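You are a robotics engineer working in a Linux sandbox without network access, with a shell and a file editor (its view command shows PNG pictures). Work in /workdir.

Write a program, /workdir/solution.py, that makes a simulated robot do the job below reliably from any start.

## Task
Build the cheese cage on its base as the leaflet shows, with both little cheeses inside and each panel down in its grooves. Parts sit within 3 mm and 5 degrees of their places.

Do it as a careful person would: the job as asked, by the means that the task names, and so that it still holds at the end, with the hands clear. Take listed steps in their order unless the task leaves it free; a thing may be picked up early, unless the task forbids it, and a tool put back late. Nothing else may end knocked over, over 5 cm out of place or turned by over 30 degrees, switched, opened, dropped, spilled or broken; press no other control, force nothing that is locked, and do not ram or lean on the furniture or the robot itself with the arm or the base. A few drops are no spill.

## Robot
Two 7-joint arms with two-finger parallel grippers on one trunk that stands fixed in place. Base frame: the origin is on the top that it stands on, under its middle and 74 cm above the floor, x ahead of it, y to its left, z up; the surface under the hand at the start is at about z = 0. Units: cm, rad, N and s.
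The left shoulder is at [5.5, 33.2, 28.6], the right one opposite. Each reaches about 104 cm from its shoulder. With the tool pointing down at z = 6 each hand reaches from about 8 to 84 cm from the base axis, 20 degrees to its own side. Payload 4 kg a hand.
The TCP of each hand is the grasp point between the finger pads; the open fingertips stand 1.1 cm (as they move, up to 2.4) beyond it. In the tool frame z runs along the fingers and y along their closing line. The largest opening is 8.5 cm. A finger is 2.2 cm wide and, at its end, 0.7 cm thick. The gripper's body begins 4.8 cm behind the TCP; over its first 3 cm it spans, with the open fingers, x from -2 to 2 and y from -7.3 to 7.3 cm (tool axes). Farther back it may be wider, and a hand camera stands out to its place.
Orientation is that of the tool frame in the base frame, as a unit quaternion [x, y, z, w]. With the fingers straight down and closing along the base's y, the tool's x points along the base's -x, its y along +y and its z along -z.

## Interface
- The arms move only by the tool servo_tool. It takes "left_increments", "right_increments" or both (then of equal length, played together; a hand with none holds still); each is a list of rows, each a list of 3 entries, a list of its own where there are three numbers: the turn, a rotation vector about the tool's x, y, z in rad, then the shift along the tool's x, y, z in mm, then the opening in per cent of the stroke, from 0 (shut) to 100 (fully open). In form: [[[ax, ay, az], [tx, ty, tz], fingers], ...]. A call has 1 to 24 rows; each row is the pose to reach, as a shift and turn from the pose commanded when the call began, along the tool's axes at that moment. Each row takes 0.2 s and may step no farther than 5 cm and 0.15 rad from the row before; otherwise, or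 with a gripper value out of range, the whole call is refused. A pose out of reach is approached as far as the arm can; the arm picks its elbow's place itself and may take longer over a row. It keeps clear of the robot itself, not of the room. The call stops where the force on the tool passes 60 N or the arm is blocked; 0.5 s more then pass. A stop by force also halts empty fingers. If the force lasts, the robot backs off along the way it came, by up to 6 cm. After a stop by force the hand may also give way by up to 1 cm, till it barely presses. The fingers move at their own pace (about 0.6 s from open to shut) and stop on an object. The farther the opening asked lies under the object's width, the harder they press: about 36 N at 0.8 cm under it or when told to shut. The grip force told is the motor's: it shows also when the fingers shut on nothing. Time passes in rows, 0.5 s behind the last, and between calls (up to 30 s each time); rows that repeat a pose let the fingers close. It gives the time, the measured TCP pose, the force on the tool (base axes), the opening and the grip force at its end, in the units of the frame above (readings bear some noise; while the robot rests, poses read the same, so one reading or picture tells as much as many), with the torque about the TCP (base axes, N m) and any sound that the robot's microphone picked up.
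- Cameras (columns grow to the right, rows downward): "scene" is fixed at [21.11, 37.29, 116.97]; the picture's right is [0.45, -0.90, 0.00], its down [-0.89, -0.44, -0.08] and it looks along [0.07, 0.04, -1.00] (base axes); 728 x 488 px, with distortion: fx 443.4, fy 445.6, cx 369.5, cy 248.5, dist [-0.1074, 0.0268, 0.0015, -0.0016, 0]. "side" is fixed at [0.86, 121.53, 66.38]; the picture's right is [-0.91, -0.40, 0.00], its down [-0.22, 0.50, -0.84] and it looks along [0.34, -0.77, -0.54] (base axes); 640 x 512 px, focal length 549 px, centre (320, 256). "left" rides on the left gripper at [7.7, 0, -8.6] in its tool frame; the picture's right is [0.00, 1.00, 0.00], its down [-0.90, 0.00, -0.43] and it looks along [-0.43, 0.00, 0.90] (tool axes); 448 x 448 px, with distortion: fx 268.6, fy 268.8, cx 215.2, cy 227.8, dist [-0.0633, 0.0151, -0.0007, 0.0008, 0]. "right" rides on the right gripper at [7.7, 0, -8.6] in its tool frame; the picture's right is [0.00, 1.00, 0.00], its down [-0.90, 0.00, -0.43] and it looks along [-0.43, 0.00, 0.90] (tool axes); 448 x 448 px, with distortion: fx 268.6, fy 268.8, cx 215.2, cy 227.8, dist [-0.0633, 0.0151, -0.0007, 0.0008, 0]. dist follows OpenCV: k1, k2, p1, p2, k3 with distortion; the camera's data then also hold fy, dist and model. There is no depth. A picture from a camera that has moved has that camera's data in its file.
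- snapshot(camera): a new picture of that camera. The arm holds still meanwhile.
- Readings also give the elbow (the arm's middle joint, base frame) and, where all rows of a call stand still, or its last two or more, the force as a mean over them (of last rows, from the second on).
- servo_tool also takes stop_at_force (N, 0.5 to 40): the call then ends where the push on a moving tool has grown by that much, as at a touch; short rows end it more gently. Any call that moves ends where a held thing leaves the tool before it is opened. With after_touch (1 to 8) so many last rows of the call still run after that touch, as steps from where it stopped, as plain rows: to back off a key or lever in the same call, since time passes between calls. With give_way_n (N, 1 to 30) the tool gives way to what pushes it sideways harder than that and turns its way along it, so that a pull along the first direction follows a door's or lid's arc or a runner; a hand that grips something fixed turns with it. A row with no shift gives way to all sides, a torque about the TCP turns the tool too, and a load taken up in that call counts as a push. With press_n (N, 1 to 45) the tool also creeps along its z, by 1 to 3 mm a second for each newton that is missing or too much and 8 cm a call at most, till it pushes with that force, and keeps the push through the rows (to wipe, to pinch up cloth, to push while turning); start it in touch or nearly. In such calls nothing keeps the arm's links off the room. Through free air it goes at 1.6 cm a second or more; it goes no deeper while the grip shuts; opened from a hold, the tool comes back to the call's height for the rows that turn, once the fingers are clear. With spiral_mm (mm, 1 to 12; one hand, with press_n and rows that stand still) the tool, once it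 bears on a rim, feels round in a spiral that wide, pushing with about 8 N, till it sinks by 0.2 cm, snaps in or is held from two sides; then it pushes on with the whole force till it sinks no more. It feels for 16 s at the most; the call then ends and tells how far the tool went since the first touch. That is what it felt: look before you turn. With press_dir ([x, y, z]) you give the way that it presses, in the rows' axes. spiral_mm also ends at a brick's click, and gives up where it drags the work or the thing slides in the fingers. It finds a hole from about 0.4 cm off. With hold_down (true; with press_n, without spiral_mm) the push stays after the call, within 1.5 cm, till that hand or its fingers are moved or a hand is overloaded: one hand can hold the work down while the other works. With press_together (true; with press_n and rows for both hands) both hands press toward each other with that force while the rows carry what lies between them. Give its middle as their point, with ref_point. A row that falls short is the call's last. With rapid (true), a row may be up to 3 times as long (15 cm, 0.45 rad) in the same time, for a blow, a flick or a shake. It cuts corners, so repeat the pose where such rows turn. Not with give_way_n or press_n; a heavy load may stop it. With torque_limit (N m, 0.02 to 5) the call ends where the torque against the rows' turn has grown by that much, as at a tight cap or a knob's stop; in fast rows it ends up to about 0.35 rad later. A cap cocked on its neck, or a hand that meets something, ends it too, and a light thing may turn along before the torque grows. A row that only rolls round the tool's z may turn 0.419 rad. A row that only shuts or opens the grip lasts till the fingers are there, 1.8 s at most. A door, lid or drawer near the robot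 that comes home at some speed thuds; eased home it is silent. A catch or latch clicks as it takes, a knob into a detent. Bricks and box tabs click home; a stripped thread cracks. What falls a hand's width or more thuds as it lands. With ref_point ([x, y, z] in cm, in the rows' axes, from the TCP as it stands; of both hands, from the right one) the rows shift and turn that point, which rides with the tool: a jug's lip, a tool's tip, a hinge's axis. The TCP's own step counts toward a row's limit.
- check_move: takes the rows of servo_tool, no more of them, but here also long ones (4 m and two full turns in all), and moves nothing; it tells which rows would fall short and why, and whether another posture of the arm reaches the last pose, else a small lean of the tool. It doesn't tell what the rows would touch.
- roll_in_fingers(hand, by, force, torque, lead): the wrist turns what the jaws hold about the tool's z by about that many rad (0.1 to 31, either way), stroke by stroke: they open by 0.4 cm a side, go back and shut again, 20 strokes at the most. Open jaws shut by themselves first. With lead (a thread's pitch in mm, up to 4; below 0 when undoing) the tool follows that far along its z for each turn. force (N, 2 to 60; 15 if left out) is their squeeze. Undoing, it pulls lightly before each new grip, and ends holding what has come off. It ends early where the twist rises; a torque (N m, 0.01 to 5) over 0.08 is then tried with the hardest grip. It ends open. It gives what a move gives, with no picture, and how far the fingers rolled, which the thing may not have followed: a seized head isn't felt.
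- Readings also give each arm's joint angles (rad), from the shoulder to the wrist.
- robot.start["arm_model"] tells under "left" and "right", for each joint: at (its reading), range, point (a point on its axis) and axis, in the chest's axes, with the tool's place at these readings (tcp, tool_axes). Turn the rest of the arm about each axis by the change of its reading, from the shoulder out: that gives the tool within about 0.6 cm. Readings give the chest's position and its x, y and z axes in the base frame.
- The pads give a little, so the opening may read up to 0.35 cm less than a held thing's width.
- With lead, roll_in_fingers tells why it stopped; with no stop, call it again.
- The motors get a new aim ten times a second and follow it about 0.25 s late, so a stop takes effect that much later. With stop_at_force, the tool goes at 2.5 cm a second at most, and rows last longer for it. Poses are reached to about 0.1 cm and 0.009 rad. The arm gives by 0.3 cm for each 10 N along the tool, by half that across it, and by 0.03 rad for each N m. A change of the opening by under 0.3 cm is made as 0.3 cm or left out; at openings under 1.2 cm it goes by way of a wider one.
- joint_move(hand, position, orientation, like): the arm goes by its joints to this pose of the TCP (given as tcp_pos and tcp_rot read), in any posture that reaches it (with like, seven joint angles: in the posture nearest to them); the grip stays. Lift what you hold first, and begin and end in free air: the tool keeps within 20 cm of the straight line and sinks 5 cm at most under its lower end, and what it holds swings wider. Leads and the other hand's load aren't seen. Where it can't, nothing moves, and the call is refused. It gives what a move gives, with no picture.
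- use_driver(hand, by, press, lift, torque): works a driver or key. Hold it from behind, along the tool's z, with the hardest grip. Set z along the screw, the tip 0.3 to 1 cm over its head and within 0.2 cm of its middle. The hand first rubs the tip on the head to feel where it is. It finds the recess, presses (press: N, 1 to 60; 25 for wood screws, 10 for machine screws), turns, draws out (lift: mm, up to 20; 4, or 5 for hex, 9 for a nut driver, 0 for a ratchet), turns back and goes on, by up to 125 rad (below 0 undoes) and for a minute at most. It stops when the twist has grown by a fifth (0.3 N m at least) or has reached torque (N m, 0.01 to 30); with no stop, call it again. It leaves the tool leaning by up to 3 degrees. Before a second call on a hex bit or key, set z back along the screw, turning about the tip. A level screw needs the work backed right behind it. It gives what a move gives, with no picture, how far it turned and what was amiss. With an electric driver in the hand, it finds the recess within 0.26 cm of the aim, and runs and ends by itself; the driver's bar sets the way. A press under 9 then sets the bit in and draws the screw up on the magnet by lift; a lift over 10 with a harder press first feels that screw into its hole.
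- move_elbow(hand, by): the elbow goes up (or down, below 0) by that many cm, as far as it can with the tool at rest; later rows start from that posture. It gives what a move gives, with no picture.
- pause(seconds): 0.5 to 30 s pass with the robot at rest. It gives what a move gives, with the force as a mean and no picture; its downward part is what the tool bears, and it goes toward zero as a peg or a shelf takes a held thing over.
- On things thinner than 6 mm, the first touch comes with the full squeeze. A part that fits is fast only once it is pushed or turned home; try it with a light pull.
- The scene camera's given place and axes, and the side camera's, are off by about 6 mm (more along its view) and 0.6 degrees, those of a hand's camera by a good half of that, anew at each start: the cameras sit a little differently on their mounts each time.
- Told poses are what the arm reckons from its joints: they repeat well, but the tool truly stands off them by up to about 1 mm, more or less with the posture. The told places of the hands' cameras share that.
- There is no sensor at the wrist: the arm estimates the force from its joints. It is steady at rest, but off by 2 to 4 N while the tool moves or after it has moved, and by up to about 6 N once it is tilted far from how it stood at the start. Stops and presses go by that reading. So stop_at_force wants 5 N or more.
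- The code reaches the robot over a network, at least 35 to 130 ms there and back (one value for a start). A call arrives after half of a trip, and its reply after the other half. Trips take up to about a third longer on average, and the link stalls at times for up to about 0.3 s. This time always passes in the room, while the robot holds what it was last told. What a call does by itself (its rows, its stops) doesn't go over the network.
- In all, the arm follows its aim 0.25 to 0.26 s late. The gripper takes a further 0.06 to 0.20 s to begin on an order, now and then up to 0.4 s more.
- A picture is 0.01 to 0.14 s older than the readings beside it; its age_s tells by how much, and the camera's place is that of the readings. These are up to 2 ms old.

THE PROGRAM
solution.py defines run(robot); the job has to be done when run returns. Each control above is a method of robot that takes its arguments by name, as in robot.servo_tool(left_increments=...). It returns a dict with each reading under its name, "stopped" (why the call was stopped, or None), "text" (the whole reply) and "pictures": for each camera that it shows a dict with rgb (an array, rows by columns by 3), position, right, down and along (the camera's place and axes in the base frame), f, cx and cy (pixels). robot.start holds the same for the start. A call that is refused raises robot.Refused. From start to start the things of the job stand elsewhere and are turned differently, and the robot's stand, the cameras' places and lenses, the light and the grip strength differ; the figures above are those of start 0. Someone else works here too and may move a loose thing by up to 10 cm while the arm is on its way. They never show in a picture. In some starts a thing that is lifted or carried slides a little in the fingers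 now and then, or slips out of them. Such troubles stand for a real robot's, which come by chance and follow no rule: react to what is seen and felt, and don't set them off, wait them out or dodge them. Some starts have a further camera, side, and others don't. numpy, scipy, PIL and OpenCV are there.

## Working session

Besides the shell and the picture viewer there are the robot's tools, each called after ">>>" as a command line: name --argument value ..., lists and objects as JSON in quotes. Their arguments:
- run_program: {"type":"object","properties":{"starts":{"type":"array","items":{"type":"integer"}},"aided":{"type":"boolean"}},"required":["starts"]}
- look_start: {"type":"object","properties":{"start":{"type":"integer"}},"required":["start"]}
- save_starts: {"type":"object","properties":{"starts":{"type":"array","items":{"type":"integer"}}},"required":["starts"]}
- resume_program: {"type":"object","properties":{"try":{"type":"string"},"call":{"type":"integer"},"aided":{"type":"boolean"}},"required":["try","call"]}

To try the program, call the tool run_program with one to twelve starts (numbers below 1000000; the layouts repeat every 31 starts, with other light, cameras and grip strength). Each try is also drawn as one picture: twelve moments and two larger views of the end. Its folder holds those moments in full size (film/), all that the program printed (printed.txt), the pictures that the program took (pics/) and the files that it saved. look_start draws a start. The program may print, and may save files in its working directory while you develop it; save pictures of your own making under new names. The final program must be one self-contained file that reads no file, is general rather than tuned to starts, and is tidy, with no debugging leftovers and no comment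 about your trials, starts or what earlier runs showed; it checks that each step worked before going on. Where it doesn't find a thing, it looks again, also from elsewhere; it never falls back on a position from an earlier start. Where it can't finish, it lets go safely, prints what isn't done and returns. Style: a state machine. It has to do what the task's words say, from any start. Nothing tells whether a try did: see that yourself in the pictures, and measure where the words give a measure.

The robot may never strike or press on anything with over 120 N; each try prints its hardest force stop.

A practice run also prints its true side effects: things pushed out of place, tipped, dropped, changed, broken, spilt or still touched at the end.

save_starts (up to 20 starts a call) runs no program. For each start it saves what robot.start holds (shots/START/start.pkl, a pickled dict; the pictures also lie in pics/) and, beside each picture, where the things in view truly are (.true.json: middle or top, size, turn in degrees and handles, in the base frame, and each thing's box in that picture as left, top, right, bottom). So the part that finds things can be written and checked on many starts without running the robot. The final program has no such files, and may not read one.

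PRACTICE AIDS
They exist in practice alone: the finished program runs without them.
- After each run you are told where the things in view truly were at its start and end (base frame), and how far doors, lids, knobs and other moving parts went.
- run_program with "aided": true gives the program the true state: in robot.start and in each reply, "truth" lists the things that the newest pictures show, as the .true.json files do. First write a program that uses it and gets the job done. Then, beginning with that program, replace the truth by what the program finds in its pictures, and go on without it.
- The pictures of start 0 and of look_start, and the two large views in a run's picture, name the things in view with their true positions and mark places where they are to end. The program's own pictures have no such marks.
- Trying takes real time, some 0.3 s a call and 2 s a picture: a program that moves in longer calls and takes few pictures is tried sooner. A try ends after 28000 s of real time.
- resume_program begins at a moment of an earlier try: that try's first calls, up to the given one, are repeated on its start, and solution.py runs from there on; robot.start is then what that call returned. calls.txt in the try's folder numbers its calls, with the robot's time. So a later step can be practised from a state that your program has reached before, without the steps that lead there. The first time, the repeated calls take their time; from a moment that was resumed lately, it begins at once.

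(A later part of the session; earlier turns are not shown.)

```bash
cd /workdir/w; cat src/60_hand.py; cat src/20_shapes.py; cat dev.py
```

```text
# ----------------------------------------------------------------------------- moving


class Trouble(Exception):
    """A step did not go as planned."""


def listed(vector):
    return [float(value) for value in vector]


class Hand:
    """One arm with its gripper and camera."""

    def __init__(self, robot, side, room):
        self.robot, self.side, self.room = robot, side, room
        self.chain = Chain(robot.start["arm_model"][side], robot.start["chest position"])
        self.read(robot.start)
        self.aim, self.opening = self.pose, self.width
        self.lens = robot.start["pictures"][side]
        self.mount = Mount(inverse(self.pose) @ told_pose(self.lens))

    @property
    def load(self):
        return next((thing for thing in self.room.things if thing.carrier is self), None)

    def read(self, reply):
        self.pose = shift(reply[f"{self.side}_tcp_pos"])
        self.pose[:3, :3] = Rotation.from_quat(reply[f"{self.side}_tcp_rot"]).as_matrix()
        self.angles = np.array(reply[f"{self.side}_joint angles"])
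        self.width = float(np.clip(reply[f"{self.side}_width"], 0, OPEN))
        self.stopped = reply["stopped"]

    def gripper(self, pose):
        return Thing("gripper", hand_shape(round(self.width, 1)), pose)

    def look(self):
        picture = self.robot.snapshot(camera=self.side)["pictures"][self.side]
        robot = np.vstack([self.room.robot_balls(self), self.chain.column])
        return View(picture, self.pose, self.mount, [self.gripper(self.pose), Balls(robot)])

    def balls(self):
        """Balls that cover the arm and the gripper as they stand."""
        *links, tool = self.chain.balls(self.angles)
        return np.vstack(links + [carry_balls(tool, hand_balls(self.width))])

    def follow(self, poses, **options):
        """Moves the tool through the poses, one row each. Tells whether it got to the end."""
        fingers = 100 * self.opening / OPEN
        for first in range(0, len(poses), 24):
            batch = poses[first:first + 24]
            steps = [unscrew(inverse(self.aim) @ pose) for pose in batch]
            rows = [[listed(step[3:]), listed(10 * step[:3]), fingers] for step in steps]
            self.read(self.robot.servo_tool(**{f"{self.side}_increments": rows}, **options))
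            off = unscrew(inverse(self.pose) @ batch[-1])
            if self.stopped or length(off[:3]) > 0.8 or length(off[3:]) > 0.06:
                self.aim = self.pose
                return False
            self.aim = batch[-1]
        return True

    def line(self, goal, step=3.0):
        """Poses along the straight way to the goal."""
        motion = unscrew(inverse(self.aim) @ goal)
        count = max(1, math.ceil(length(motion[:3]) / step), math.ceil(length(motion[3:]) / 0.1))
        return [self.aim @ screw(motion * (k + 1) / count) for k in range(count)]

    def slide(self, goal, step=3.0, **options):
        return self.follow(self.line(goal, step), **options)

    def set_fingers(self, opening):
        self.opening = opening
        self.follow([self.aim, self.aim])

    def swing(self, angles, halvings=3):
        """Goes to a posture by the joints; in shorter legs if the robot refuses."""
        goal = self.chain.forward(angles)[2]
        try:
            self.read(self.robot.joint_move(
                hand=self.side, position=listed(goal[:3, 3]),
                orientation=listed(Rotation.from_matrix(goal[:3, :3]).as_quat()), like=listed(angles)))
        except self.robot.Refused as refusal:
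            if not halvings:
                raise Trouble(f"the {self.side} arm can't get there: {refusal}") from None
            self.swing((self.angles + angles) / 2, halvings - 1)
            self.swing(angles, halvings - 1)
        self.aim = self.pose if self.stopped else goal
        if self.stopped:
            raise Trouble(f"the {self.side} arm {self.stopped}")

    def travel(self, angles):
        """Goes to a posture along a way that is clear."""
        postures, _ = self.room.route(self, angles)
        if not postures:
            raise Trouble(f"the {self.side} arm has no clear way")
        for posture in postures:
            self.swing(posture)


class Room:
    """All that is known to stand about, and the planning of moves that keep clear of it."""

    def __init__(self, robot):
        self.robot, self.things, self.scene_mount = robot, [], Mount(told_pose(robot.start["pictures"]["scene"]))
        self.hands = [Hand(robot, side, self) for side in ("left", "right")]
        self.clutter = Relief(np.zeros(FIELD.shape[:2]))
        self.unseen = Relief(np.full(FIELD.shape[:2], TALLEST))

    def overview(self):
        picture = self.robot.snapshot(camera="scene")["pictures"]["scene"]
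        robot = np.vstack([MAST] + [np.vstack([hand.chain.column, hand.balls()]) for hand in self.hands])
        return View(picture, np.eye(4), self.scene_mount, [Balls(robot)])

    def note_clutter(self, chart):
        """Takes from the chart what stands on the table besides the known things, and where the table ends."""
        known = covered(self.things, 2.5) | (np.min([length(FIELD - foot[:2]) for foot in self.feet()], axis=0) < 9)
        self.clutter = Relief(chart.heights(chart.table & ~known))
        self.unseen = Relief(TALLEST * ~(chart.table | known))

    def space(self, points, ignore=()):
        """Each point's distance from the things, the clutter and the table's edge; and the same with the robot."""
        balls = np.insert(points, 3, 0, axis=-1)
        gaps = np.min([self.clutter.gaps(balls), self.unseen.gaps(balls)]
                      + [thing.distance(points) for thing in self.things if thing not in ignore], axis=0)
        return gaps, np.min([gaps] + [length(points - foot) - 14 for foot in self.feet()], axis=0)

    def free_spots(self, near, count=3):
        """Spots on the table with room round them, not far from that point."""
        spots = field_at(1)[::4, ::4].reshape(-1, 3)
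        _, room = self.space(spots)
        merits = room.clip(0, 13) - 0.06 * length(spots - near)
        for _ in range(count):
            best = merits.argmax()
            if room[best] > 7:
                yield spots[best] * (1, 1, 0)
            merits[length(spots - spots[best]) < 18] = -np.inf

    def ways_out(self, part):
        """Shifts along the table that give a part more room and take it against nothing, the best first."""
        shifts = move(turn(Z, ALL_ROUND), np.outer((4, 7, 10), X)).reshape(-1, 1, 3)
        swept = move(part.pose, part.shape.points[::3]) + np.linspace(0, 1, 8)[:, None, None, None] * shifts
        gaps, room = (values.min(-1) for values in self.space(swept, [part]))
        gains = room[-1].clip(max=8) - room[0] - 0.1 * length(shifts[:, 0])
        free = (gaps > gaps[0].clip(max=0.5) - 0.3).all(0)
        return [shifts[k, 0] for k in np.argsort(-gains) if free[k] and gains[k] > 0.5]

    def feet(self):
        return [np.zeros(3)] + [hand.chain.shoulder * (1, 1, 0) for hand in self.hands]

    def gaps(self, balls, ignore=()):
        """Each ball's distance from the table and from the things that no hand holds."""
        gaps = np.minimum(balls[..., 2] - balls[..., 3], 5.0)
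        for thing in self.things:
            if thing.carrier in self.hands or thing in ignore:
                continue
            near = length(balls[..., :3] - thing.middle) - balls[..., 3] < thing.shape.radius + 3
            near &= balls[..., 2] - balls[..., 3] < move(thing.pose, thing.shape.corners)[:, 2].max() + 3
            if near.any():
                gaps[near] = np.minimum(gaps[near], thing.distance(balls[near][:, :3]) - balls[near][:, 3])
        return gaps

    def robot_balls(self, hand, aside=False):
        """The mast and the other arm; only its column if that arm may be moved aside."""
        other = self.other(hand)
        return np.vstack([MAST, other.chain.column] + ([] if aside else [other.balls()]))

    def other(self, hand):
        return self.hands[hand is self.hands[0]]

    def arm_gaps(self, hand, angles, tool_balls, aside=False):
        """The least gaps that postures leave: to the robot (and, for the links, to the things),
        to the clutter, and to what lies beyond the table."""
        upper, fore, wrist, tool = hand.chain.balls(angles)
        tool_balls = carry_balls(tool, tool_balls)
        links = np.concatenate([upper, fore, wrist], -2)
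        far_end, all_balls = np.concatenate([wrist, tool_balls], -2), np.concatenate([links, tool_balls], -2)
        known = np.min([self.gaps(links).min(-1), ball_gap(far_end, hand.chain.column), ball_gap(tool_balls, upper),
                        ball_gap(all_balls, self.robot_balls(hand, aside))], axis=0)
        return np.stack([known, self.clutter.gaps(all_balls).min(-1), self.unseen.gaps(all_balls).min(-1)], -1)

    def crowding(self, poses, balls, ignore=()):
        """The cost of the tool's nearness to things, for each of the poses; inf where it would touch."""
        placed = carry_balls(poses, balls)
        gaps = np.min([self.gaps(placed, ignore)]
                      + [length(placed[..., :2] - foot[:2]) - balls[:, 3] - 5.9 for foot in self.feet()], axis=0)
        cost = (np.maximum(np.minimum(0.6 + 0.6 * balls[:, 3], 2.5) - gaps, 0) ** 2).sum(-1)
        return np.where((gaps > 0.25 * balls[:, 3] - 0.12).all(-1), 0.3 * cost, np.inf)

    def postures(self, hand, runs, width=OPEN, aside=False):
        """The best postures for runs of poses that are gone through in one go, and their costs."""
        angles = np.swapaxes(hand.chain.solve(runs), 1, 2)
        cost = hand.chain.strain(angles).max(-1)
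        cost[np.abs(np.diff(angles, axis=2)).max((2, 3), initial=0) > 1.2] = np.inf
        balls = hand_balls(width)
        balls = balls[balls[:, 3] > 1]
        order = np.argsort(cost, axis=1)
        rows = np.arange(len(runs))
        best, best_cost = order[:, 0].copy(), np.full(len(runs), np.inf)
        for twist in order.T:
            todo = rows[cost[rows, twist] < best_cost]
            for part in np.array_split(todo, 1 + len(todo) // 200) if len(todo) else ():
                gaps = self.arm_gaps(hand, angles[part, twist[part]], balls, aside).min(1)
                nearness = np.maximum((3.5, 2.5, 0) - gaps, 0) ** (2, 2, 1) @ (0.4, 0.25, 0.08)
                total = np.where(gaps[:, 0] > 1, cost[part, twist[part]] + nearness, np.inf)
                better = total < best_cost[part]
                best[part[better]], best_cost[part[better]] = twist[part[better]], total[better]
        return angles[rows, best], best_cost

    def tool_balls(self, hand):
        balls, load = hand_balls(hand.width), hand.load
        return balls if load is None else np.vstack([balls, carry_balls(load.local, load_balls(load.shape))])

    def route(self, hand, goal):
        """Postures between which the joints can move straight, raised only as far as is needed, and their cost."""
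        start, balls = hand.angles, self.tool_balls(hand)

        def gaps(angles):
            least = self.arm_gaps(hand, angles, balls)
            least[:, 0] = np.minimum(least[:, 0], self.gaps(carry_balls(hand.chain.forward(angles)[2], balls)).min(-1))
            return least

        def raised(share, lift):
            angles = start + share * (goal - start)
            return angles + lift * (tucked(angles[0], angles[6]) - angles)

        def between(a, b):
            return np.linspace(a, b, 3 + int(np.abs(b - a).max() / 0.06))

        ends = gaps(np.array([start, goal]))
        ways = [[]] + [[raised(share, lift) for share in shares] for lift in (0.12, 0.25, 0.4, 0.6, 0.8, 1)
                       for shares in ((0.5,), (0.2,), (0.8,), (0,), (1,), (0.15, 0.85), (0, 1))]
        best, best_cost = [], np.inf
        for way in ways:
            stops = [start] + way + [goal]
            path = np.vstack([between(a, b) for a, b in zip(stops, stops[1:])])
            from_ends = np.abs(path[:, None] - [start, goal]).max(-1)
            wanted, left = np.minimum(2.2, (ends - 0.3 + 3 * from_ends[..., None]).min(1)), gaps(path)
            cost = np.maximum(wanted - left, 0).max(0) @ (2, 1, 0.3)
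            if (left[:, 0] >= np.minimum(wanted[:, 0], 0.7)).all() and cost < best_cost - 0.1:
                best, best_cost = stops, cost
                if cost < 0.1:
                    break
        return [leg for a, b in zip(best, best[1:]) for leg in self.legs(hand, a, b)], best_cost

    def legs(self, hand, start, goal):
        """Halves a joint move until the tool stays near the straight line and hardly sinks."""
        places = hand.chain.forward(np.linspace(start, goal, 11))[2][:, :3, 3]
        stray = length(places - np.linspace(places[0], places[-1], 11)).max()
        if stray < 12 and places[:, 2].min() > min(places[0, 2], places[-1, 2]) - 3:
            return [goal]
        middle = (start + goal) / 2
        return self.legs(hand, start, middle) + self.legs(hand, middle, goal)

    def viewpoint(self, hand, subjects, poses, costs=0.0):
        """The posture, for one of the poses, that shows the subjects well and is easy to get to; or None."""
        angles, cost = self.postures(hand, poses[:, None], hand.width)
        angles, eyes = angles[:, 0], (poses @ hand.mount.local)[:, :3, 3]
        cost = cost + costs + self.crowding(poses, self.tool_balls(hand) + (0, 0, 0, 1.2))
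        cost += 0.25 * np.abs(angles - hand.angles).max(-1)
        cost += 1.2 * np.maximum(-self.clutter.gaps(rod_balls(eyes, subjects[-1].middle, 3, 16)[:, :13]).min(-1), 0)
        points = np.vstack([move(thing.pose, thing.shape.points) for thing in subjects])
        points = points[points[:, 2] > 0.2]
        points = points[::1 + len(points) // 150]
        resting = [thing for thing in self.things if thing.carrier not in self.hands]
        best, best_cost = None, np.inf
        for k in np.argsort(cost)[:80]:
            if cost[k] >= best_cost:
                break
            blockers = [hand.gripper(poses[k]), Balls(self.robot_balls(hand))]
            if hand.load:
                blockers.append(Thing("load", hand.load.shape, poses[k] @ hand.load.local))
            sight = Sight(hand.lens, poses[k], hand.mount, blockers)
            in_front = np.all([thing.hit(sight.eye, points, -0.02) > 0.9995 for thing in subjects], axis=0)
            total = cost[k] + 8 * (1 - sight.shows(points[in_front], resting, border=12).mean())
            if total < best_cost:
                total += self.route(hand, angles[k])[1]
            if total < best_cost:
                best, best_cost = angles[k], total
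        log("  viewpoint", best_cost)
        return best


def tucked(azimuth, roll):
    """The posture with the upper arm upright and the tool held high, pointing down."""
    return np.array([azimuth, 0, 0, 1.45, 0, math.pi - 1.45, roll])


def facing(hand, target, yaws, pitches, distances):
    """Tool poses from which the hand's camera looks at the target, for all of the choices given."""
    yaw, pitch, distance = (grid.ravel() for grid in np.meshgrid(yaws, pitches, distances))
    camera = hand.mount.local
    aimed = camera[:3, 3] + np.outer(distance, unit(camera[:3, 2] - 0.16 * camera[:3, 1]))
    return shift(target) @ turn(Z, yaw) @ POINT_DOWN @ turn(Y, pitch) @ shift(-aimed)


# ----------------------------------------------------------------------------- the kit
# Each part's frame lies in the middle of the face that it rests on, z up.

BASE_TOP = 2.6
SOCKET = (7.43, 5.43)
DISH_X, DISH_FLOOR = 2.85, 1.25
POST_TOP, TENON = 10.0, 1.7
PANEL_TOP = 9.9
ROOF_RIM, KNOB_TOP = 1.0, 5.3


def box(half_x, half_y, low, high):
    return rectangle(half_x, half_y, low), rectangle(half_x, half_y, high)


def base_shape():
    top = BASE_TOP - 0.02
    plate = box(10, 8, 0, top)
    edges = prism_edges(*plate)
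    for a, b in itertools.product((1, -1), repeat=2):
        edges += outline(rectangle(0.9, 0.9, top, a * SOCKET[0], b * SOCKET[1]))
    return Shape("wood", [Solid(*plate)], edges)


def block_shape():
    top, dish = 1.77, 2.665
    body = box(5.86, 2.875, 0.02, top)
    dishes = outline(circle(dish, top, DISH_X)) + outline(circle(dish, top, -DISH_X))
    return Shape("blue", [Solid(*body)], prism_edges(*body) + dishes)


def cheese_shape(strain=np.eye(3)):
    """A disc with a bulging side."""
    radius, bulge, half = 2.4, 0.29, 1.05
    rings = [circle(radius - bulge * abs(level) ** 2.2, half * level) @ strain + half * Z
             for level in np.linspace(-1, 1, 7)]
    return Barrel("cream", [Solid(*rings)], outline(rings[0]) + outline(rings[-1]))


def post_shape():
    """The grooves face +x and +y."""
    h, groove, floor, top = 1.28, 0.38, 0.7, POST_TOP - 0.02
    plan = [(-h, -h), (h, -h), (h, -groove), (floor, -groove), (floor, groove), (h, groove), (h, h),
            (groove, h), (groove, floor), (-groove, floor), (-groove, h), (-h, h)]
    lower, upper = (np.c_[plan, np.full(len(plan), z)] for z in (0, top))
    body, tenon = box(h, h, 0, top), box(0.8, 0.8, -TENON, 0)
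    sides = [(a, b) for a, b in zip(lower, upper) if np.abs(a[:2]).max() == h]
    return Shape("wood", [Solid(*body), Solid(*tenon)],
                 outline(body[0]) + outline(upper) + sides + outline(tenon[0]) + list(zip(*tenon)))


def panel_shape(half):
    """The panel is a little thinner and shorter towards its top and bottom."""
    body, ends = box(half, 0.3, 0.8, PANEL_TOP - 0.8), box(half - 0.15, 0.19, 0, PANEL_TOP)
    edges = outline(ends[0]) + outline(ends[1]) + outline(body[0])[1::2] + outline(body[1])[1::2]
    for lower, upper in ((ends[0], body[0]), body, (body[1], ends[1])):
        edges += zip(lower, upper)
    return Shape("green", [Solid(*body, *ends)], edges)


def roof_shape():
    skirt, ridge = box(9.7, 7.7, 0, 1.45), 2.9
    knob = circle(1.3, ridge, sides=12), circle(1.3, KNOB_TOP, sides=12)
    return Shape("green", [Solid(*skirt, rectangle(3.7, 1.7, ridge)), Solid(*knob)], prism_edges(*skirt))


def holder_shape(half_x, half_y, top):
    body = box(half_x, half_y, 0, top)
    return Shape("wood", [Solid(*body)], prism_edges(*body))


BASE, BLOCK, CHEESE, POST, ROOF = base_shape(), block_shape(), cheese_shape(), post_shape(), roof_shape()
LONG_PANEL, SHORT_PANEL = panel_shape(6.7), panel_shape(4.7)
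POST_HOLDER, PANEL_HOLDER = holder_shape(11.5, 3.5, 2.38), holder_shape(7.99, 8.49, 2.18)

"""offline helpers"""
import sys,glob,json,pickle,os,types,numpy as np,cv2,math
sys.path.insert(0,'/workdir/w')
from mont import mont,load
from tr import truth
np.set_printoptions(precision=3,suppress=True,linewidth=170)
def source(pat='[0-8]*.py'): return ''.join(open(f).read() for f in sorted(glob.glob('/workdir/w/src/'+pat)))
def module():
    t='/workdir/w/cc%d.tmp'%os.getpid(); f=open(t,'w'); f.write(source()); f.close(); os.replace(t,'/workdir/w/cc.py'); import cc; return cc
def true_things(C,T):
    S={'cheese cage base':(C.BASE,1.55),'grooved post':(C.POST,4.15),'draining block':(C.BLOCK,.9),'little cheese':(C.CHEESE,1.05),'long gauze panel':(C.LONG_PANEL,4.95),'short gauze panel':(C.SHORT_PANEL,4.95),'cage roof':(C.ROOF,2.65),'post holder':(C.POST_HOLDER,1.2),'panel holder':(C.PANEL_HOLDER,1.1)}
    out=[]
    for t in T:
        if t['name'] in S:
            s,z=S[t['name']]; c=t['centre']; out.append(C.Thing(t['name'],s,C.standing(c[0],c[1],math.radians(t['yaw']),(c[2]-z if c[2]-z>.3 else 0))))
    return out
def layout_truth(s):
    """truth of a layout, gathered over all saved starts with it"""
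    out=[]
    for d in glob.glob('/workdir/shots/*'):
        k=int(os.path.basename(d))
        if k%31==s%31:
            for t in truth(k):
                if not any(o['name']==t['name'] and np.linalg.norm(np.subtract(o['centre'],t['centre']))<1 for o in out): out.append(t)
    for holder,kids,z in (('post holder','grooved post',1.2),('panel holder','gauze panel',1.1)):
        k=[t for t in out if kids in t['name']]
        if not any(t['name']==holder for t in out) and len(k)==4:
            c=np.mean([t['centre'] for t in k],0); out.append(dict(name=holder,centre=[c[0],c[1],z],yaw=k[0]['yaw'],tilt=0))
    return out
def surveys():
    return sorted(glob.glob('/workdir/runs/01[01]_start*/out.pkl'),key=lambda p:int(p.split('start')[1].split('/')[0]))
def survey_truth(d):
    out=[]
    for s in d['shots']:
        for t in s['truth'] or []:
            if not any(o['name']==t['name'] and np.linalg.norm(np.subtract(o['centre'],t['centre']))<1 for o in out): out.append(t)
    for holder,kids,z in (('post holder','grooved post',1.2),('panel holder','gauze panel',1.1)):
        k=[t for t in out if kids in t['name']]
        if not any(t['name']==holder for t in out) and len(k)==4:
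            c=np.mean([t['centre'] for t in k],0); out.append(dict(name=holder,centre=[c[0],c[1],z],yaw=k[0]['yaw'],tilt=0))
    return out
def survey_views(C,d,cams=('scene','left','right')):
    mounts=dict(mounts_of(C,d),scene=C.Mount(C.told_pose(d['start']['pictures']['scene']))); V=[]
    chains=[C.Chain(d['start']['arm_model'][h],d['start']['chest position']) for h in ('left','right')]
    for s in d['shots']:
        if s['cam'] not in cams: continue
        k={'left':0,'right':1}.get(s['cam'])
        bl=[] if k is None else [C.Thing('g',C.hand_shape(8.5),s['poses'][k])]
        balls=[C.MAST]
        for j,ch in enumerate(chains):
            *links,tool=ch.balls(s['angles'][j]); balls+=links+[ch.column]+([] if j==k else [C.carry_balls(tool,C.hand_balls(8.5))])
        bl.append(C.Balls(np.vstack(balls)))
        v=C.View(s['pic'],np.eye(4) if k is None else s['poses'][k],mounts[s['cam']],bl); v.cam=s['cam']; v.shot=s; V.append(v)
    for c,m in mounts.items():
        vs=[v for v in V if v.cam==c]
        if vs: m.learn_hue(vs)
    return V,mounts
def shots(run):
    return pickle.load(open(f'/workdir/runs/{run}/out.pkl','rb'))
def NAMES(C): return {'cheese cage base': C.BASE, 'grooved post': C.POST, 'draining block': C.BLOCK, 'little cheese': C.CHEESE, 'long gauze panel': C.LONG_PANEL, 'short gauze panel': C.SHORT_PANEL, 'cage roof': C.ROOF, 'post holder': C.POST_HOLDER, 'panel holder': C.PANEL_HOLDER}
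def mounts_of(C,d):
    """finger-calibrated mounts of a recorded run"""
    if 'M' not in d:
        d['M']={}
        for k,cam in enumerate(('left','right')):
            st=d['start']; p=C.shift(st[cam+'_tcp_pos']); p[:3,:3]=C.Rotation.from_quat(st[cam+'_tcp_rot']).as_matrix()
            m=C.Mount(np.linalg.inv(p)@C.told_pose(st['pictures'][cam])); m.first=m.local
            V=[C.View(s['pic'],s['poses'][k],m,[C.Thing('g',C.hand_shape(8.5),s['poses'][k])]) for s in d['shots'] if s['cam']==cam][:6]
            if V: m.share=C.find_seat(V); m.learn_hue(V)
            d['M'][cam]=m
    return d['M']
def replay(C,d,n):
    """view and believed things at the snapshot with call number >= n"""
    s=next(s for s in d['shots'] if s['n']>=n and s['cam']!='scene'); k={'left':0,'right':1}.get(s['cam'])
    v=C.View(s['pic'],s['poses'][k],mounts_of(C,d)[s['cam']],[C.Thing('g',C.hand_shape(round(s['width'][k],1)),s['poses'][k])]); v.shot=s; v.tool=s['poses'][k]; v.width=s['width'][k]
    T=[]
    for name,kind,pose,held in s['things']:
        t=C.Thing(name,NAMES(C)[kind],pose); t.held=held; t.kind=kind; T.append(t)
    return v,T
def true_of(v,t):
    c=[o for o in v.shot['truth'] or [] if o['name']==t.kind]
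    return min(c,key=lambda o:np.linalg.norm(t.middle-o['centre'])) if c else None
class FakeRobot:
    class Refused(Exception): pass
    def __init__(self,d): self.start=d['start']
def job_at(C,d,n):
    """a Job with the beliefs of the snapshot at call >= n (no clutter)"""
    job=C.Job(FakeRobot(d)); v,T=replay(C,d,n); s=v.shot; job.lost=[]
    for k,h in enumerate(job.room.hands):
        h.pose=h.aim=s['poses'][k]; h.angles=s['angles'][k]; h.width=h.opening=s['width'][k]; h.mount=mounts_of(C,d)[h.side]
    job.room.things=T; job.base=next(t for t in T if t.shape is C.BASE); job.hand=job.room.hands[s['cam']=='right']
    for t in T:
        if t.held: t.hand_to(min(job.room.hands,key=lambda h:np.linalg.norm(h.pose[:3,3]-t.middle)))
    job.room.unseen=job.room.clutter
    return job,v
def state_at(C,run,n):
    """the pickled job of a run at the last state entry with call <= n; (state name, job, data)"""
    import io
    d=shots(run); n=max(k for k in d['states'] if k<=n); name,data=d['states'][n]
    CONST={**{('shape',k):s for k,s in NAMES(C).items()},**{('kind',k.name):k for k in C.KINDS}}
    class U(pickle.Unpickler):
        def persistent_load(self,k): return getattr(C,k[1]) if k[0]=='class' else FakeRobot(d) if k[0]=='robot' else d['big'][k[1]] if k[0]=='big' else CONST[tuple(k)]
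    job=U(io.BytesIO(data)).load()
    for k,v in vars(C.Job(FakeRobot(d))).items(): vars(job).setdefault(k,v)
    return name,job,d
```

```bash
cd /workdir/w; cat mk.py; cat src/10_geometry.py | sed -n 1,213p; cat src/30_arm.py
```

```text
from dev import *
open('/workdir/solution.py','w').write(source()+open('exp4.py').read()+'\n'+'\n'.join(sys.argv[1:])+'\n')
"""Builds the cheese cage: draining block, cheeses, posts, long panels, short panels, roof.

Things are found by their colours, measured by fitting their edges in the hand cameras'
pictures, and put in place one by one by a state machine (class Job).
Units are cm, rad and N; poses are 4 x 4 matrices in the robot's base frame.
"""
import collections
import dataclasses
import functools
import itertools
import math

import cv2
import numpy as np
from scipy.ndimage import distance_transform_edt, map_coordinates, maximum_filter
from scipy.optimize import linear_sum_assignment
from scipy.spatial import ConvexHull, cKDTree
from scipy.spatial.transform import Rotation

# ----------------------------------------------------------------------------- geometry

X, Y, Z = np.eye(3)
HALVES, QUARTERS, ALL_ROUND = (np.arange(parts) * 2 * math.pi / parts for parts in (2, 4, 24))


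def shift(*offset):
    """The pose that shifts by the offset (one vector, an array of them, or x, y, z)."""
    offset = np.asarray(offset[0] if len(offset) == 1 else offset, float)
    pose = np.tile(np.eye(4), offset.shape[:-1] + (1, 1))
    pose[..., :3, 3] = offset
    return pose


def turn(axis, angle):
    """The pose that turns about the x, y or z axis by the angle (or an array of angles)."""
    k = int(np.argmax(axis))
    i, j = (k + 1) % 3, (k + 2) % 3
    pose = np.tile(np.eye(4), np.shape(angle) + (1, 1))
    pose[..., i, i] = pose[..., j, j] = np.cos(angle)
    pose[..., j, i] = np.sin(angle)
    pose[..., i, j] = -np.sin(angle)
    return pose


SQUARE_TURNS = np.array([turn(Z, yaw) @ side for yaw in QUARTERS
                         for side in (*turn(X, QUARTERS), *turn(Y, QUARTERS[1::2]))])


def screw(motion):
    """The pose for a shift (first three numbers) and a rotation vector (last three)."""
    pose = shift(motion[:3])
    pose[:3, :3] = cv2.Rodrigues(np.array(motion[3:], float))[0]
    return pose


def unscrew(pose):
    return np.r_[pose[:3, 3], Rotation.from_matrix(pose[:3, :3]).as_rotvec()]


def inverse(pose):
    return np.linalg.inv(pose)


def move(pose, points):
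    """The points as the pose (or each of an array of poses) carries them."""
    if pose.ndim == 2:
        return points @ pose[:3, :3].T + pose[:3, 3]
    return points @ np.swapaxes(pose[..., :3, :3], -1, -2) + pose[..., None, :3, 3]


def raised(poses, height):
    return shift(np.multiply.outer(height, Z)) @ poses


def standing(x, y, yaw, z=0.0):
    return shift(x, y, z) @ turn(Z, yaw)


def tilt_of(pose):
    return math.acos(np.clip(pose[2, 2], -1, 1))


def wrap(angle):
    return (angle + math.pi) % (2 * math.pi) - math.pi


def length(vectors):
    return np.linalg.norm(vectors, axis=-1)


def unit(vectors):
    return vectors / np.maximum(length(vectors), 1e-9)[..., None]


def rectangle(half_x, half_y, z, x=0.0, y=0.0):
    return np.array([[x + a * half_x, y + b * half_y, z]
                     for a, b in ((1, 1), (-1, 1), (-1, -1), (1, -1))])


def circle(radius, z, x=0.0, sides=32):
    angles = np.arange(sides) * 2 * math.pi / sides
    return np.c_[x + radius * np.cos(angles), radius * np.sin(angles), np.full(sides, z)]


def outline(corners):
    """The edges round a polygon."""
    return list(zip(corners, np.roll(corners, -1, axis=0)))


def prism_edges(lower, upper):
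    return outline(lower) + outline(upper) + list(zip(lower, upper))


class Solid:
    """A convex body, given by its corners."""

    def __init__(self, *corners):
        self.corners = np.vstack(corners)
        planes = ConvexHull(self.corners).equations
        planes = planes[np.unique(planes.round(4) + 0.0, axis=0, return_index=True)[1]]
        self.normals, self.offsets = planes[:, :3], planes[:, 3]
        self.middle = (self.corners.min(0) + self.corners.max(0)) / 2
        self.half = np.ptp(self.corners, axis=0) / 2

    def distance(self, points):
        """How far the points lie outside at least; below 0 inside."""
        beyond = length(np.maximum(np.abs(points - self.middle) - self.half, 0))
        planes = (points @ self.normals.T + self.offsets).max(-1)
        return np.where(planes > 0, np.maximum(planes, beyond), planes)

    def hit(self, eye, points, grow=0.0):
        """Where the rays from the eye (0) through the points (1) enter; inf where they miss."""
        height = self.normals @ eye + self.offsets - grow
        rate = (points - eye) @ self.normals.T
        cut = -height / np.where(np.abs(rate) < 1e-9, 1e-9, rate)
        enter = np.where(rate <= -1e-9, cut, 0).max(-1)
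        leave = np.where(rate > -1e-9, cut, np.inf).min(-1)
        return np.where(enter < leave, enter, np.inf)


def along_edges(edges, step):
    """Points along the edges, about a step apart, and the edges' directions there."""
    points, tangents = [], []
    for start, end in edges:
        count = max(1, round(length(end - start) / step))
        points.append(start + np.outer((np.arange(count) + 0.5) / count, end - start))
        tangents.append(np.tile(unit(end - start), (count, 1)))
    return np.vstack(points), np.vstack(tangents)


class Shape:
    """A part's model: its colour, its convex bodies and points along the edges that show."""

    def __init__(self, colour, solids, edges, step=0.2):
        self.colour, self.solids = colour, solids
        self.points, self.tangents = along_edges(edges, step)
        self.corners = np.vstack([solid.corners for solid in solids])
        self.middle = (self.corners.min(0) + self.corners.max(0)) / 2
        self.size, self.radius = np.ptp(self.corners, axis=0), length(self.corners - self.middle).max()

    def edges_from(self, eye):
        return self.points, self.tangents


class Barrel(Shape):
    """A convex shape with a smooth side, whose outline shows besides its edges."""

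    def edges_from(self, eye):
        rays, ahead = self.corners - eye, unit(self.middle - eye)
        flat = rays @ np.linalg.svd(ahead[None])[2][1:].T / (rays @ ahead)[:, None]
        points, tangents = along_edges(outline(self.corners[ConvexHull(flat).vertices]), 0.2)
        aside = cKDTree(self.points).query(points)[0] > 0.15
        return np.vstack([self.points, points[aside]]), np.vstack([self.tangents, tangents[aside]])


def apart(shape, pose, other):
    """How far any corner of the shape lies apart in two poses."""
    return length(move(pose, shape.corners) - move(other, shape.corners)).max()


class Thing:
    """A shape somewhere: its pose counts from its carrier (a holder, the base or a hand)."""

    def __init__(self, name, shape, local=None, carrier=None):
        self.name, self.shape, self.local, self.carrier = name, shape, local, carrier
        self.pivot = np.eye(4)

    @property
    def pose(self):
        return self.local if self.carrier is None else self.carrier.pose @ self.local

    @property
    def middle(self):
        return move(self.pose, self.shape.middle)

    def place(self, local):
        """Gives it another pose for the same lie, while its pivot stays where it is."""
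        self.local, self.pivot = local, inverse(local) @ self.local @ self.pivot

    def hand_to(self, carrier):
        pose = self.pose
        self.carrier = carrier
        self.local = pose if carrier is None else inverse(carrier.pose) @ pose

    def distance(self, points):
        points = move(inverse(self.pose), points)
        return np.min([solid.distance(points) for solid in self.shape.solids], axis=0)

    def hit(self, eye, points, grow=0.0):
        back = inverse(self.pose)
        eye, points = move(back, eye), move(back, points)
        return np.min([solid.hit(eye, points, grow) for solid in self.shape.solids], axis=0)


# ----------------------------------------------------------------------------- the arms

OPEN = 8.5
POINT_DOWN = turn(Y, math.pi)
TWISTS = np.array([0, 0.45, -0.45, 0.9, -0.9, 1.4, -1.4])


def tip_reach(width):
    """How far the fingertips stand beyond the TCP; they swing on links of 5.7 cm."""
    return 2.4 - 5.7 + math.sqrt(5.7 ** 2 - (width / 2 - 0.55) ** 2)


@functools.lru_cache
def hand_shape(width):
    """What the gripper hides from its own camera."""
    h, tip = width / 2, tip_reach(width)
    solids = [Solid(*box(2.1, 3.8, -9, -5.9))]
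    for side in (1, -1):
        def slab(half_x, *plan):
            return Solid([(x, side * y, z) for x in (half_x, -half_x) for y, z in plan])
        solids.append(slab(1.1, (h + 0.1, tip - 0.1), (h + 0.7, tip - 0.1), (h + 1.1, tip - 1.2),
                           (h + 1.5, tip - 4.4), (h + 0.1, tip - 4.4)))
        solids.append(slab(1.9, (h + 0.2, tip - 4.6), (h + 2.6, tip - 4.8), (7, -7), (7, -8.5),
                           (0.6, -8.5), (0.6, -6.5)))
    return Shape(None, solids, outline(rectangle(1, 1, -5)))


def open_jaws_shape():
    """The edges of the pads, the links and the palm that the hand's own camera sees."""
    edges = np.array([[(1.1, 4.87, 0.79), (1.1, 4.42, 0.79)], [(1.1, 4.87, -2.6), (1.1, 4.42, -2.6)],
                      [(1.1, 4.91, -0.25), (1.1, 4.91, -2.5)], [(0.6, 4.26, 1.135), (-0.5, 4.26, 1.135)],
                      [(-1.085, 4.26, 0.6), (-1.085, 4.26, -2.4)], [(1.68, 2.84, -4.98), (1.7, 2.0, -5.96)],
                      [(1.005, 1.25, -4.795), (1.005, 0.8, -4.795)], [(1.01, 0.6, -4.85), (1.02, 0.1, -4.99)]])
    return Shape(None, [Solid(*box(1, 1, -8, -7))], np.vstack([edges, edges * (1, -1, 1)]), step=0.08)


def hand_balls(width):
    """Balls (x, y, z, radius) in the tool frame that cover the gripper and its camera."""
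    h, tip = width / 2, tip_reach(width)
    balls = [(0, 0, -10.5, 4.2), (0, 0, -14.5, 4.6), (8, 0, -10.3, 3.2), (6, 0, -14, 3.6)]
    for side in (1, -1):
        balls += [(x, side * (h + 0.35), tip - 0.45, 0.45) for x in (-0.7, 0, 0.7)]
        balls += [(x, side * (h + 0.75), tip - 1.7, 0.75) for x in (-0.45, 0.45)]
        balls += [(0, side * (h + 1.2), tip - 3.4, 1.2), (0, side * (h + 1.7), tip - 5.3, 1.8),
                  (0, side * 5.2, -6.8, 2.1), (0, side * 1.9, -7.4, 2.7)]
    return np.array(balls)


def rod_balls(start, end, radius, count):
    """Balls along a rod (or along each of an array of rods)."""
    along = np.linspace(0, 1, count)[:, None]
    middles = np.asarray(start, float)[..., None, :] * (1 - along) + np.asarray(end, float)[..., None, :] * along
    return np.concatenate([middles, np.full(middles.shape[:-1] + (1,), radius)], -1)


@functools.lru_cache
def load_balls(shape):
    """Small balls that fill a part."""
    low, high = shape.corners.min(0) + 0.25, shape.corners.max(0) - 0.25
    grid = np.array(list(itertools.product(
        *(np.linspace(a, b, max(2, math.ceil((b - a) / 2.2) + 1)) for a, b in zip(low, high)))))
    inside = np.min([solid.distance(grid) for solid in shape.solids], axis=0) < 0.4
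    return np.c_[grid[inside], np.full(inside.sum(), 0.3)]


def carry_balls(pose, balls):
    middles = move(pose, balls[:, :3])
    return np.concatenate([middles, np.broadcast_to(balls[:, 3:], middles.shape[:-1] + (1,))], -1)


def ball_gap(moving, fixed):
    """The least gap between two sets of balls, for each set in an array of them."""
    gaps = length(moving[..., :, None, :3] - fixed[..., None, :, :3])
    return (gaps - moving[..., :, None, 3] - fixed[..., None, :, 3]).min((-1, -2))


class Balls:
    """Balls that hide what lies behind them."""

    def __init__(self, balls):
        self.middles, self.radii = balls[:, :3], balls[:, 3]

    def hit(self, eye, points, grow=0.0):
        along = unit(points - eye) @ (self.middles - eye).T
        through = (length(self.middles - eye) ** 2 - along ** 2 < (self.radii + grow) ** 2) & (along > 0)
        return np.where(through, along, np.inf).min(-1) / length(points - eye)


MAST = np.vstack([rod_balls((0, 0, 2), (0, 0, 9), 5.6, 3), rod_balls((4, 0, 11), (-10, 0, 11), 3.8, 4),
                  rod_balls((0, 0, 14), (-30, 0, 85), 4.0, 14)])


class Chain:
    """One arm's kinematics. Stretched upright, its joints turn about z, y, z, y, z, y, z."""

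    def __init__(self, model, chest):
        upright, points, axes = shift(chest), [], []
        for axis, point, angle in zip(np.array(model["axis"]), np.array(model["point"]), model["at"]):
            points.append(move(upright, point))
            axes.append(upright[:3, :3] @ axis)
            upright = upright @ shift(point) @ screw(np.r_[0, 0, 0, -angle * unit(axis)]) @ shift(-point)
        self.signs = np.sign(np.sum(axes, axis=1))
        self.limits = np.array(model["range"])
        self.shoulder = np.r_[points[0][:2], points[1][2]]
        self.upper = np.array([0, points[2][1] - points[0][1], points[3][2] - points[1][2]])
        self.fore = np.array([0, points[5][1] - points[2][1], points[5][2] - points[3][2]])
        self.hand = move(upright, np.array(model["tcp"]))[2] - points[5][2]
        self.column = rod_balls(self.shoulder * (1, 1, 0), self.shoulder + 1.5 * Z, 5.2, 7)

    def forward(self, angles):
        """The elbow, the wrist and the tool's pose."""
        q = np.moveaxis(angles * self.signs, -1, 0)
        elbow = shift(self.shoulder) @ turn(Z, q[0]) @ turn(Y, q[1]) @ shift(self.upper) @ turn(Z, q[2])
        wrist = elbow @ turn(Y, q[3]) @ shift(self.fore)
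        tool = wrist @ turn(Z, q[4]) @ turn(Y, q[5]) @ turn(Z, q[6] + math.pi) @ shift(self.hand * Z)
        return elbow[..., :3, 3], wrist[..., :3, 3], tool

    def solve(self, poses):
        """The elbow-up postures for the poses: one for each of TWISTS, the third joint's angle."""
        poses, q3 = poses[..., None, :, :], TWISTS
        wrist = poses[..., :3, 3] - self.hand * poses[..., :3, 2] - self.shoulder
        (_, out, upper), (_, back, fore) = self.upper, self.fore
        slack = (wrist ** 2).sum(-1) - upper ** 2 - fore ** 2 - out ** 2 - back ** 2
        q4 = 1.5
        for _ in range(3):
            skew = 2 * out * (back * np.cos(q3) + fore * np.sin(q4) * np.sin(q3))
            q4 = np.arccos(np.clip((slack - skew) / (2 * upper * fore), -1, 1))
        ahead = fore * np.sin(q4) * np.cos(q3) - back * np.sin(q3)
        aside = fore * np.sin(q4) * np.sin(q3) + back * np.cos(q3) + out
        radial = np.sqrt(np.maximum(wrist[..., 0] ** 2 + wrist[..., 1] ** 2 - aside ** 2, 0))
        q1 = np.arctan2(wrist[..., 1], wrist[..., 0]) - np.arctan2(aside, radial)
        q2 = np.arctan2(radial, wrist[..., 2]) - np.arctan2(ahead, upper + fore * np.cos(q4))
        forearm = turn(Z, q1) @ turn(Y, q2) @ turn(Z, q3) @ turn(Y, q4)
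        rest = np.swapaxes(forearm, -1, -2)[..., :3, :3] @ (poses @ turn(Z, math.pi))[..., :3, :3]
        q5 = np.arctan2(rest[..., 1, 2], rest[..., 0, 2])
        q5 = np.where(np.abs(q5) > 2.2, q5 - np.sign(q5) * math.pi, q5)
        rest = turn(Z, -q5)[..., :3, :3] @ rest
        q6, q7 = np.arctan2(rest[..., 0, 2], rest[..., 2, 2]), np.arctan2(rest[..., 1, 0], rest[..., 1, 1])
        angles = wrap(np.stack(np.broadcast_arrays(q1, q2, q3, q4, q5, q6, q7), -1)) * self.signs
        return np.where((radial > 5)[..., None], angles, np.inf * np.ones(7)).clip(-9, 9)

    def strain(self, angles):
        """How unfit postures are: 0 when easy, inf at a joint's limit or at full stretch."""
        room = np.minimum(angles - self.limits[:, 0], self.limits[:, 1] - angles)
        room[..., 3] = np.minimum(room[..., 3], angles[..., 3] - 0.3)
        cost = (np.maximum(0.3 - room, 0) ** 2).sum(-1) * 25 + 0.3 * angles[..., 2] ** 2
        cost += 0.3 * np.maximum(np.abs(angles[..., 4]) - 1.0, 0) + np.maximum(-angles[..., 1] - 0.25, 0) * 3
        return np.where(room.min(-1) > 0.06, cost, np.inf)

    def balls(self, angles):
        """Balls that cover the upper arm, the forearm and the wrist, and the tool's pose."""
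        elbow, wrist, tool = self.forward(angles)
        flange = tool[..., :3, 3] - 18.5 * tool[..., :3, 2]
        upper = rod_balls(0.7 * self.shoulder + 0.3 * elbow, elbow, 5.8, 6)
        return upper, rod_balls(elbow, wrist, 5.4, 6)[..., 1:, :], rod_balls(wrist, flange, 4.9, 3), tool
```

```bash
cd /workdir/w; python3 mk.py 'HOOK="""del KINDS[2:]"""'; tail -5 ../solution.py; cat exp4.py | head -120
```

```text
        _print('placed', len(job.filled), 'misses', sum(l.startswith('[back_off]') for l in OUT), 'cpu %.0f' % (time.process_time() - t), '|', ' | '.join(l.strip()[:100] for l in OUT if not l.startswith(('[', '  ')) or l.startswith('   ') and not (l.startswith('   ??') and 'HELD' in l))[:500])
_print = builtins.print
def print(*a): OUT.append(' '.join(str(x) for x in a))

HOOK="""del KINDS[2:]"""

# ---- dev only: keep all views, compare with the truth in aided runs
import pickle, time, io, os, re, sys, builtins
KEEP, STATES, BIG, OUT = [], {}, [], []
NAMES = {'cheese cage base': BASE, 'grooved post': POST, 'draining block': BLOCK, 'little cheese': CHEESE, 'long gauze panel': LONG_PANEL, 'short gauze panel': SHORT_PANEL, 'cage roof': ROOF, 'post holder': POST_HOLDER, 'panel holder': PANEL_HOLDER}
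CONST = {**{('shape', n): s for n, s in NAMES.items()}, **{('kind', k.name): k for k in KINDS}}
class Pick(pickle.Pickler):
    def persistent_id(self, o):
        if isinstance(o, type) and o.__name__ in globals() and globals()[o.__name__] is o and o.__module__ == Job.__module__: return ('class', o.__name__)
        if isinstance(o, Spy): return ('robot', 0)
        if isinstance(o, (Shape, Kind)):
            for k, v in CONST.items():
                if v is o: return k
        if isinstance(o, np.ndarray) and o.nbytes > 100000:
            if not any(b is o for b in BIG): BIG.append(o)
            return ('big', [b is o for b in BIG].index(True))
def unpick(data, big, spy):
    class U(pickle.Unpickler):
        def persistent_load(self, k): return globals()[k[1]] if k[0] == 'class' else spy if k[0] == 'robot' else big[k[1]] if k[0] == 'big' else CONST[tuple(k)]
    return U(io.BytesIO(data)).load()
class Spy:
    def __init__(self, robot):
        self.r = robot; self.start = robot.start; self.Refused = robot.Refused; self.job = None; self.n = 0; self.said = set(); self.state = ''; self.carries = 0
    def drop(self, k, share):
        share, tilt = share if isinstance(share, tuple) else (share, 0)
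        h = self.job.hand; q = h.angles + share * (np.array(k['like']) - h.angles); g = h.chain.forward(q)[2]
        a = 2.4 * self.n; g[:3, :3] = screw(np.r_[0, 0, 0, tilt * math.cos(a), tilt * math.sin(a), 0])[:3, :3] @ g[:3, :3]
        self.r.joint_move(hand=h.side, position=listed(g[:3, 3]), orientation=listed(Rotation.from_matrix(g[:3, :3]).as_quat()), like=listed(q))
        for f in (min(100, 100 * (h.width + .6) / 8.5), 0): r = self.r.servo_tool(**{h.side + '_increments': [[[0, 0, 0], [0, 0, 0], f]] * 4})
        self.n += 3; r['stopped'] = 'the held thing left the tool (injected)'
        return r
    def fumble(self, k, rows):
        h = self.job.hand; key = h.side + '_increments'; self.r.servo_tool(**{key: k[key][:rows]})
        for f in (min(100, 100 * (h.width + .4) / 8.5), 0): r = self.r.servo_tool(**{key: [[[0, 0, 0], [0, 0, 0], f]] * 4})
        self.n += 3; r['stopped'] = 'the held thing left the tool (injected)'
        return r
    def __getattr__(self, name):
        def call(**k):
            self.n += 1; self.k = self.__dict__.get('k', 0) + 1 if self.state == 'lift' else 0
            if name == 'servo_tool' and self.k == 2 and isinstance(DROP.get(self.carries), int): self.n -= 1; r = self.fumble(k, DROP.pop(self.carries))
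            elif name == 'joint_move' and self.state == 'carry' and self.carries in DROP: self.n -= 1; r = self.drop(k, DROP.pop(self.carries))
            else:
                try: r = getattr(self.r, name)(**k)
                except self.Refused as e:
                    self.n -= 1; print('  refused', name, str(e)[:60]); raise
            if r.get('stopped') and 'as much as was asked' not in r['stopped']: print('   !! call', self.n, name, r['stopped'][:70])
            for line in r['text'].split('\n'):
                if 'sound' in line.lower() or 'thud' in line.lower(): print('   !! call', self.n, line[:150])
            if name == 'snapshot':
                job = self.job
                KEEP.append(dict(n=self.n, state=self.state, cam=k['camera'], pic=r['pictures'][k['camera']], truth=r.get('truth'), poses=[h.pose for h in job.room.hands], angles=[h.angles for h in job.room.hands],
                                 width=[h.width for h in job.room.hands], mounts=[(h.mount.local, h.mount.table_hue) for h in job.room.hands], things=[(t.name, [n for n in NAMES if NAMES[n] is t.shape][0], t.pose, t.carrier in job.room.hands) for t in job.things]))
                for t in r.get('truth') or []:
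                    mine = [o for o in job.things if o.shape is NAMES.get(t['name'])]
                    if mine:
                        o = min(mine, key=lambda o: length(o.middle - t['centre'])); e = np.array(t['centre']) - o.middle
                        key = (t['name'], tuple(t['centre']))
                        if (length(e) > 1.5 or (o.carrier in job.room.hands and length(e) > 0.4)) and key not in self.said:
                            self.said.add(key); print('   ?? call', self.n, t['name'], t['centre'], t['yaw'], t['tilt'], 'err', e, 'HELD' if o.carrier in job.room.hands else '')
            return r
        return call
_log = log
_read = Hand.read
def read(self, reply):
    _read(self, reply); self.force = np.array(reply[self.side + '_contact_force'])
Hand.read = read
def log(*a):
    if a[0].startswith('['):
        a = a + ('call %d' % SPY.n,); SPY.state = a[0][1:-1]; SPY.carries += SPY.state == 'lift'
        if not SPY.job.views and 'survey' not in vars(SPY.job):
            f = io.BytesIO(); Pick(f).dump(SPY.job); STATES.setdefault(SPY.n, (SPY.state, f.getvalue()))
    _log(*a)
def run(robot):
    global SPY, DROP
    SPY = spy = Spy(robot); t = time.process_time(); start = int(re.findall(r'start(\d+)', os.getcwd())[-1]) if 'start' in os.getcwd() else -1
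    DROP = dict(globals().get('DROPS', {}).get(start, {}))
    if 'RESUME' in globals():
        d = pickle.load(open('/workdir/runs/%s/out.pkl' % RESUME[0], 'rb')); name, data = d['states'][RESUME[1]]
        job = unpick(data, d['big'], spy); spy.n = RESUME[1]; spy.start = d['start']; KEEP.extend(s for s in d['shots'][:15]); del d
        for k, v in vars(Job(spy)).items(): vars(job).setdefault(k, v)
        def survey():
            del job.survey; return getattr(job, name)
        job.survey = survey
    else: job = Job(spy)
    spy.job = job
    try:
        if 'HOOK' in globals(): exec(HOOK)
        job.run()
    except Exception:
        import traceback; OUT.append('CRASH ' + ' / '.join(l.strip() for l in traceback.format_exc().split('\n')[-5:] if '^' not in l)); OUT.append('  ' + traceback.format_exc())
    finally:
        pickle.dump(dict(start=dict(spy.start), shots=KEEP, states=STATES, big=BIG), open('out.pkl', 'wb'))
        text = '\n'.join(OUT); open('log.txt', 'w').write(text)
        _print('placed', len(job.filled), 'misses', sum(l.startswith('[back_off]') for l in OUT), 'cpu %.0f' % (time.process_time() - t), '|', ' | '.join(l.strip()[:100] for l in OUT if not l.startswith(('[', '  ')) or l.startswith('   ') and not (l.startswith('   ??') and 'HELD' in l))[:500])
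_print = builtins.print
def print(*a): OUT.append(' '.join(str(x) for x in a))
```

>>> run_program --starts '[304,309]' --aided true

```text
start 304: the program ran to its end; ended at 285 s after 148 calls; force stops 0; side effects: none; picture: runs/042_start304/film.png
truly, at the start (base frame, cm): cheese cage base middle [43.5, -10.5, 1.6], turned -79.0 degrees; grooved post middle [11.2, -15.9, 6.6], turned 10.0 degrees; grooved post middle [17.1, -14.9, 6.6], turned 10.0 degrees; grooved post middle [23.0, -13.9, 6.6], turned 10.0 degrees; grooved post middle [28.9, -12.9, 6.6], turned 10.0 degrees; draining block middle [17.1, -4.1, 0.9], turned 1.0 degrees; little cheese middle [63.3, 3.6, 1.1], turned -151.0 degrees; little cheese middle [93.4, -17.5, 1.5], turned 172.0 degrees; long gauze panel middle [71.7, -19.0, 5.6], turned 72.0 degrees; long gauze panel middle [67.5, -17.6, 5.6], turned 72.0 degrees; short gauze panel middle [63.3, -16.3, 5.6], turned 72.0 degrees; short gauze panel middle [59.1, -15.0, 5.6], turned 72.0 degrees; cage roof middle [19.8, 15.2, 2.7], turned 29.0 degrees; leaflet middle [56.8, 29.1, 13.3], turned 10.0 degrees; panel holder middle [65.4, -17.0, 1.1], turned 72.0 degrees; post holder middle [20.0, -14.4, 1.2], turned 10.0 degrees
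truly, at the end (base frame, cm): cheese cage base middle [43.5, -10.5, 1.6], turned -79.0 degrees; grooved post middle [11.2, -15.9, 6.6], turned 10.0 degrees; grooved post middle [17.1, -14.9, 6.6], turned 10.0 degrees; grooved post middle [23.0, -13.9, 6.6], turned 10.0 degrees; grooved post middle [28.9, -12.9, 6.6], turned 10.0 degrees; draining block middle [43.5, -10.5, 3.5], turned -78.0 degrees; little cheese middle [44.0, -13.2, 4.9], turned 175.0 degrees; little cheese middle [42.9, -7.7, 4.9], turned 80.0 degrees; long gauze panel middle [71.7, -19.0, 5.6], turned 72.0 degrees; long gauze panel middle [67.5, -17.6, 5.6], turned 72.0 degrees; short gauze panel middle [63.3, -16.3, 5.6], turned 72.0 degrees; short gauze panel middle [59.1, -15.0, 5.6], turned 72.0 degrees; cage roof middle [19.8, 15.2, 2.7], turned 29.0 degrees; leaflet middle [15.0, 58.1, 13.3], turned 180.0 degrees
placed 3 misses 0 cpu 26 | The cheese cage is built.

start 309: the program ran to its end; ended at 295 s after 154 calls; force stops 0; side effects: none; picture: runs/042_start309/film.png
truly, at the start (base frame, cm): cheese cage base middle [43.1, -8.9, 1.6], turned -93.0 degrees; grooved post middle [12.0, -18.8, 6.6], turned 16.0 degrees; grooved post middle [17.8, -17.2, 6.6], turned 16.0 degrees; grooved post middle [23.5, -15.5, 6.6], turned 16.0 degrees; grooved post middle [29.3, -13.9, 6.6], turned 16.0 degrees; draining block middle [16.5, -2.9, 0.9], turned 2.0 degrees; little cheese middle [82.2, 3.5, 1.7], turned -54.0 degrees; little cheese middle [94.7, -15.7, 1.1], turned -112.0 degrees; long gauze panel middle [70.4, -7.8, 5.6], turned 93.0 degrees; long gauze panel middle [66.0, -8.1, 5.6], turned 93.0 degrees; short gauze panel middle [61.6, -8.3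, 5.6], turned 93.0 degrees; short gauze panel middle [57.2, -8.6, 5.6], turned 93.0 degrees; cage roof middle [22.0, 14.5, 2.7], turned 27.0 degrees; leaflet middle [64.6, 20.9, 13.3], turned -3.0 degrees; panel holder middle [63.8, -8.2, 1.1], turned 93.0 degrees; post holder middle [20.6, -16.4, 1.2], turned 16.0 degrees
truly, at the end (base frame, cm): cheese cage base middle [43.1, -8.9, 1.6], turned -93.0 degrees; grooved post middle [12.0, -18.8, 6.6], turned 16.0 degrees; grooved post middle [17.8, -17.2, 6.6], turned 16.0 degrees; grooved post middle [23.5, -15.5, 6.6], turned 16.0 degrees; grooved post middle [29.3, -13.9, 6.6], turned 16.0 degrees; draining block middle [43.1, -8.8, 3.5], turned -93.0 degrees; little cheese middle [43.0, -11.7, 4.9], turned -46.0 degrees; little cheese middle [43.3, -5.9, 4.9], turned -160.0 degrees; long gauze panel middle [70.4, -7.8, 5.6], turned 93.0 degrees; long gauze panel middle [66.0, -8.1, 5.6], turned 93.0 degrees; short gauze panel middle [61.6, -8.3, 5.6], turned 93.0 degrees; short gauze panel middle [57.2, -8.6, 5.6], turned 93.0 degrees; cage roof middle [22.0, 14.5, 2.7], turned 27.0 degrees; leaflet middle [15.0, 58.1, 13.3], turned 180.0 degrees
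placed 3 misses 0 cpu 30 | ?? call 42 little cheese [94.7, -15.7, 1.1] -112.0 0 err [1.62 1.1  0.05] | The cheese cage is built.
```

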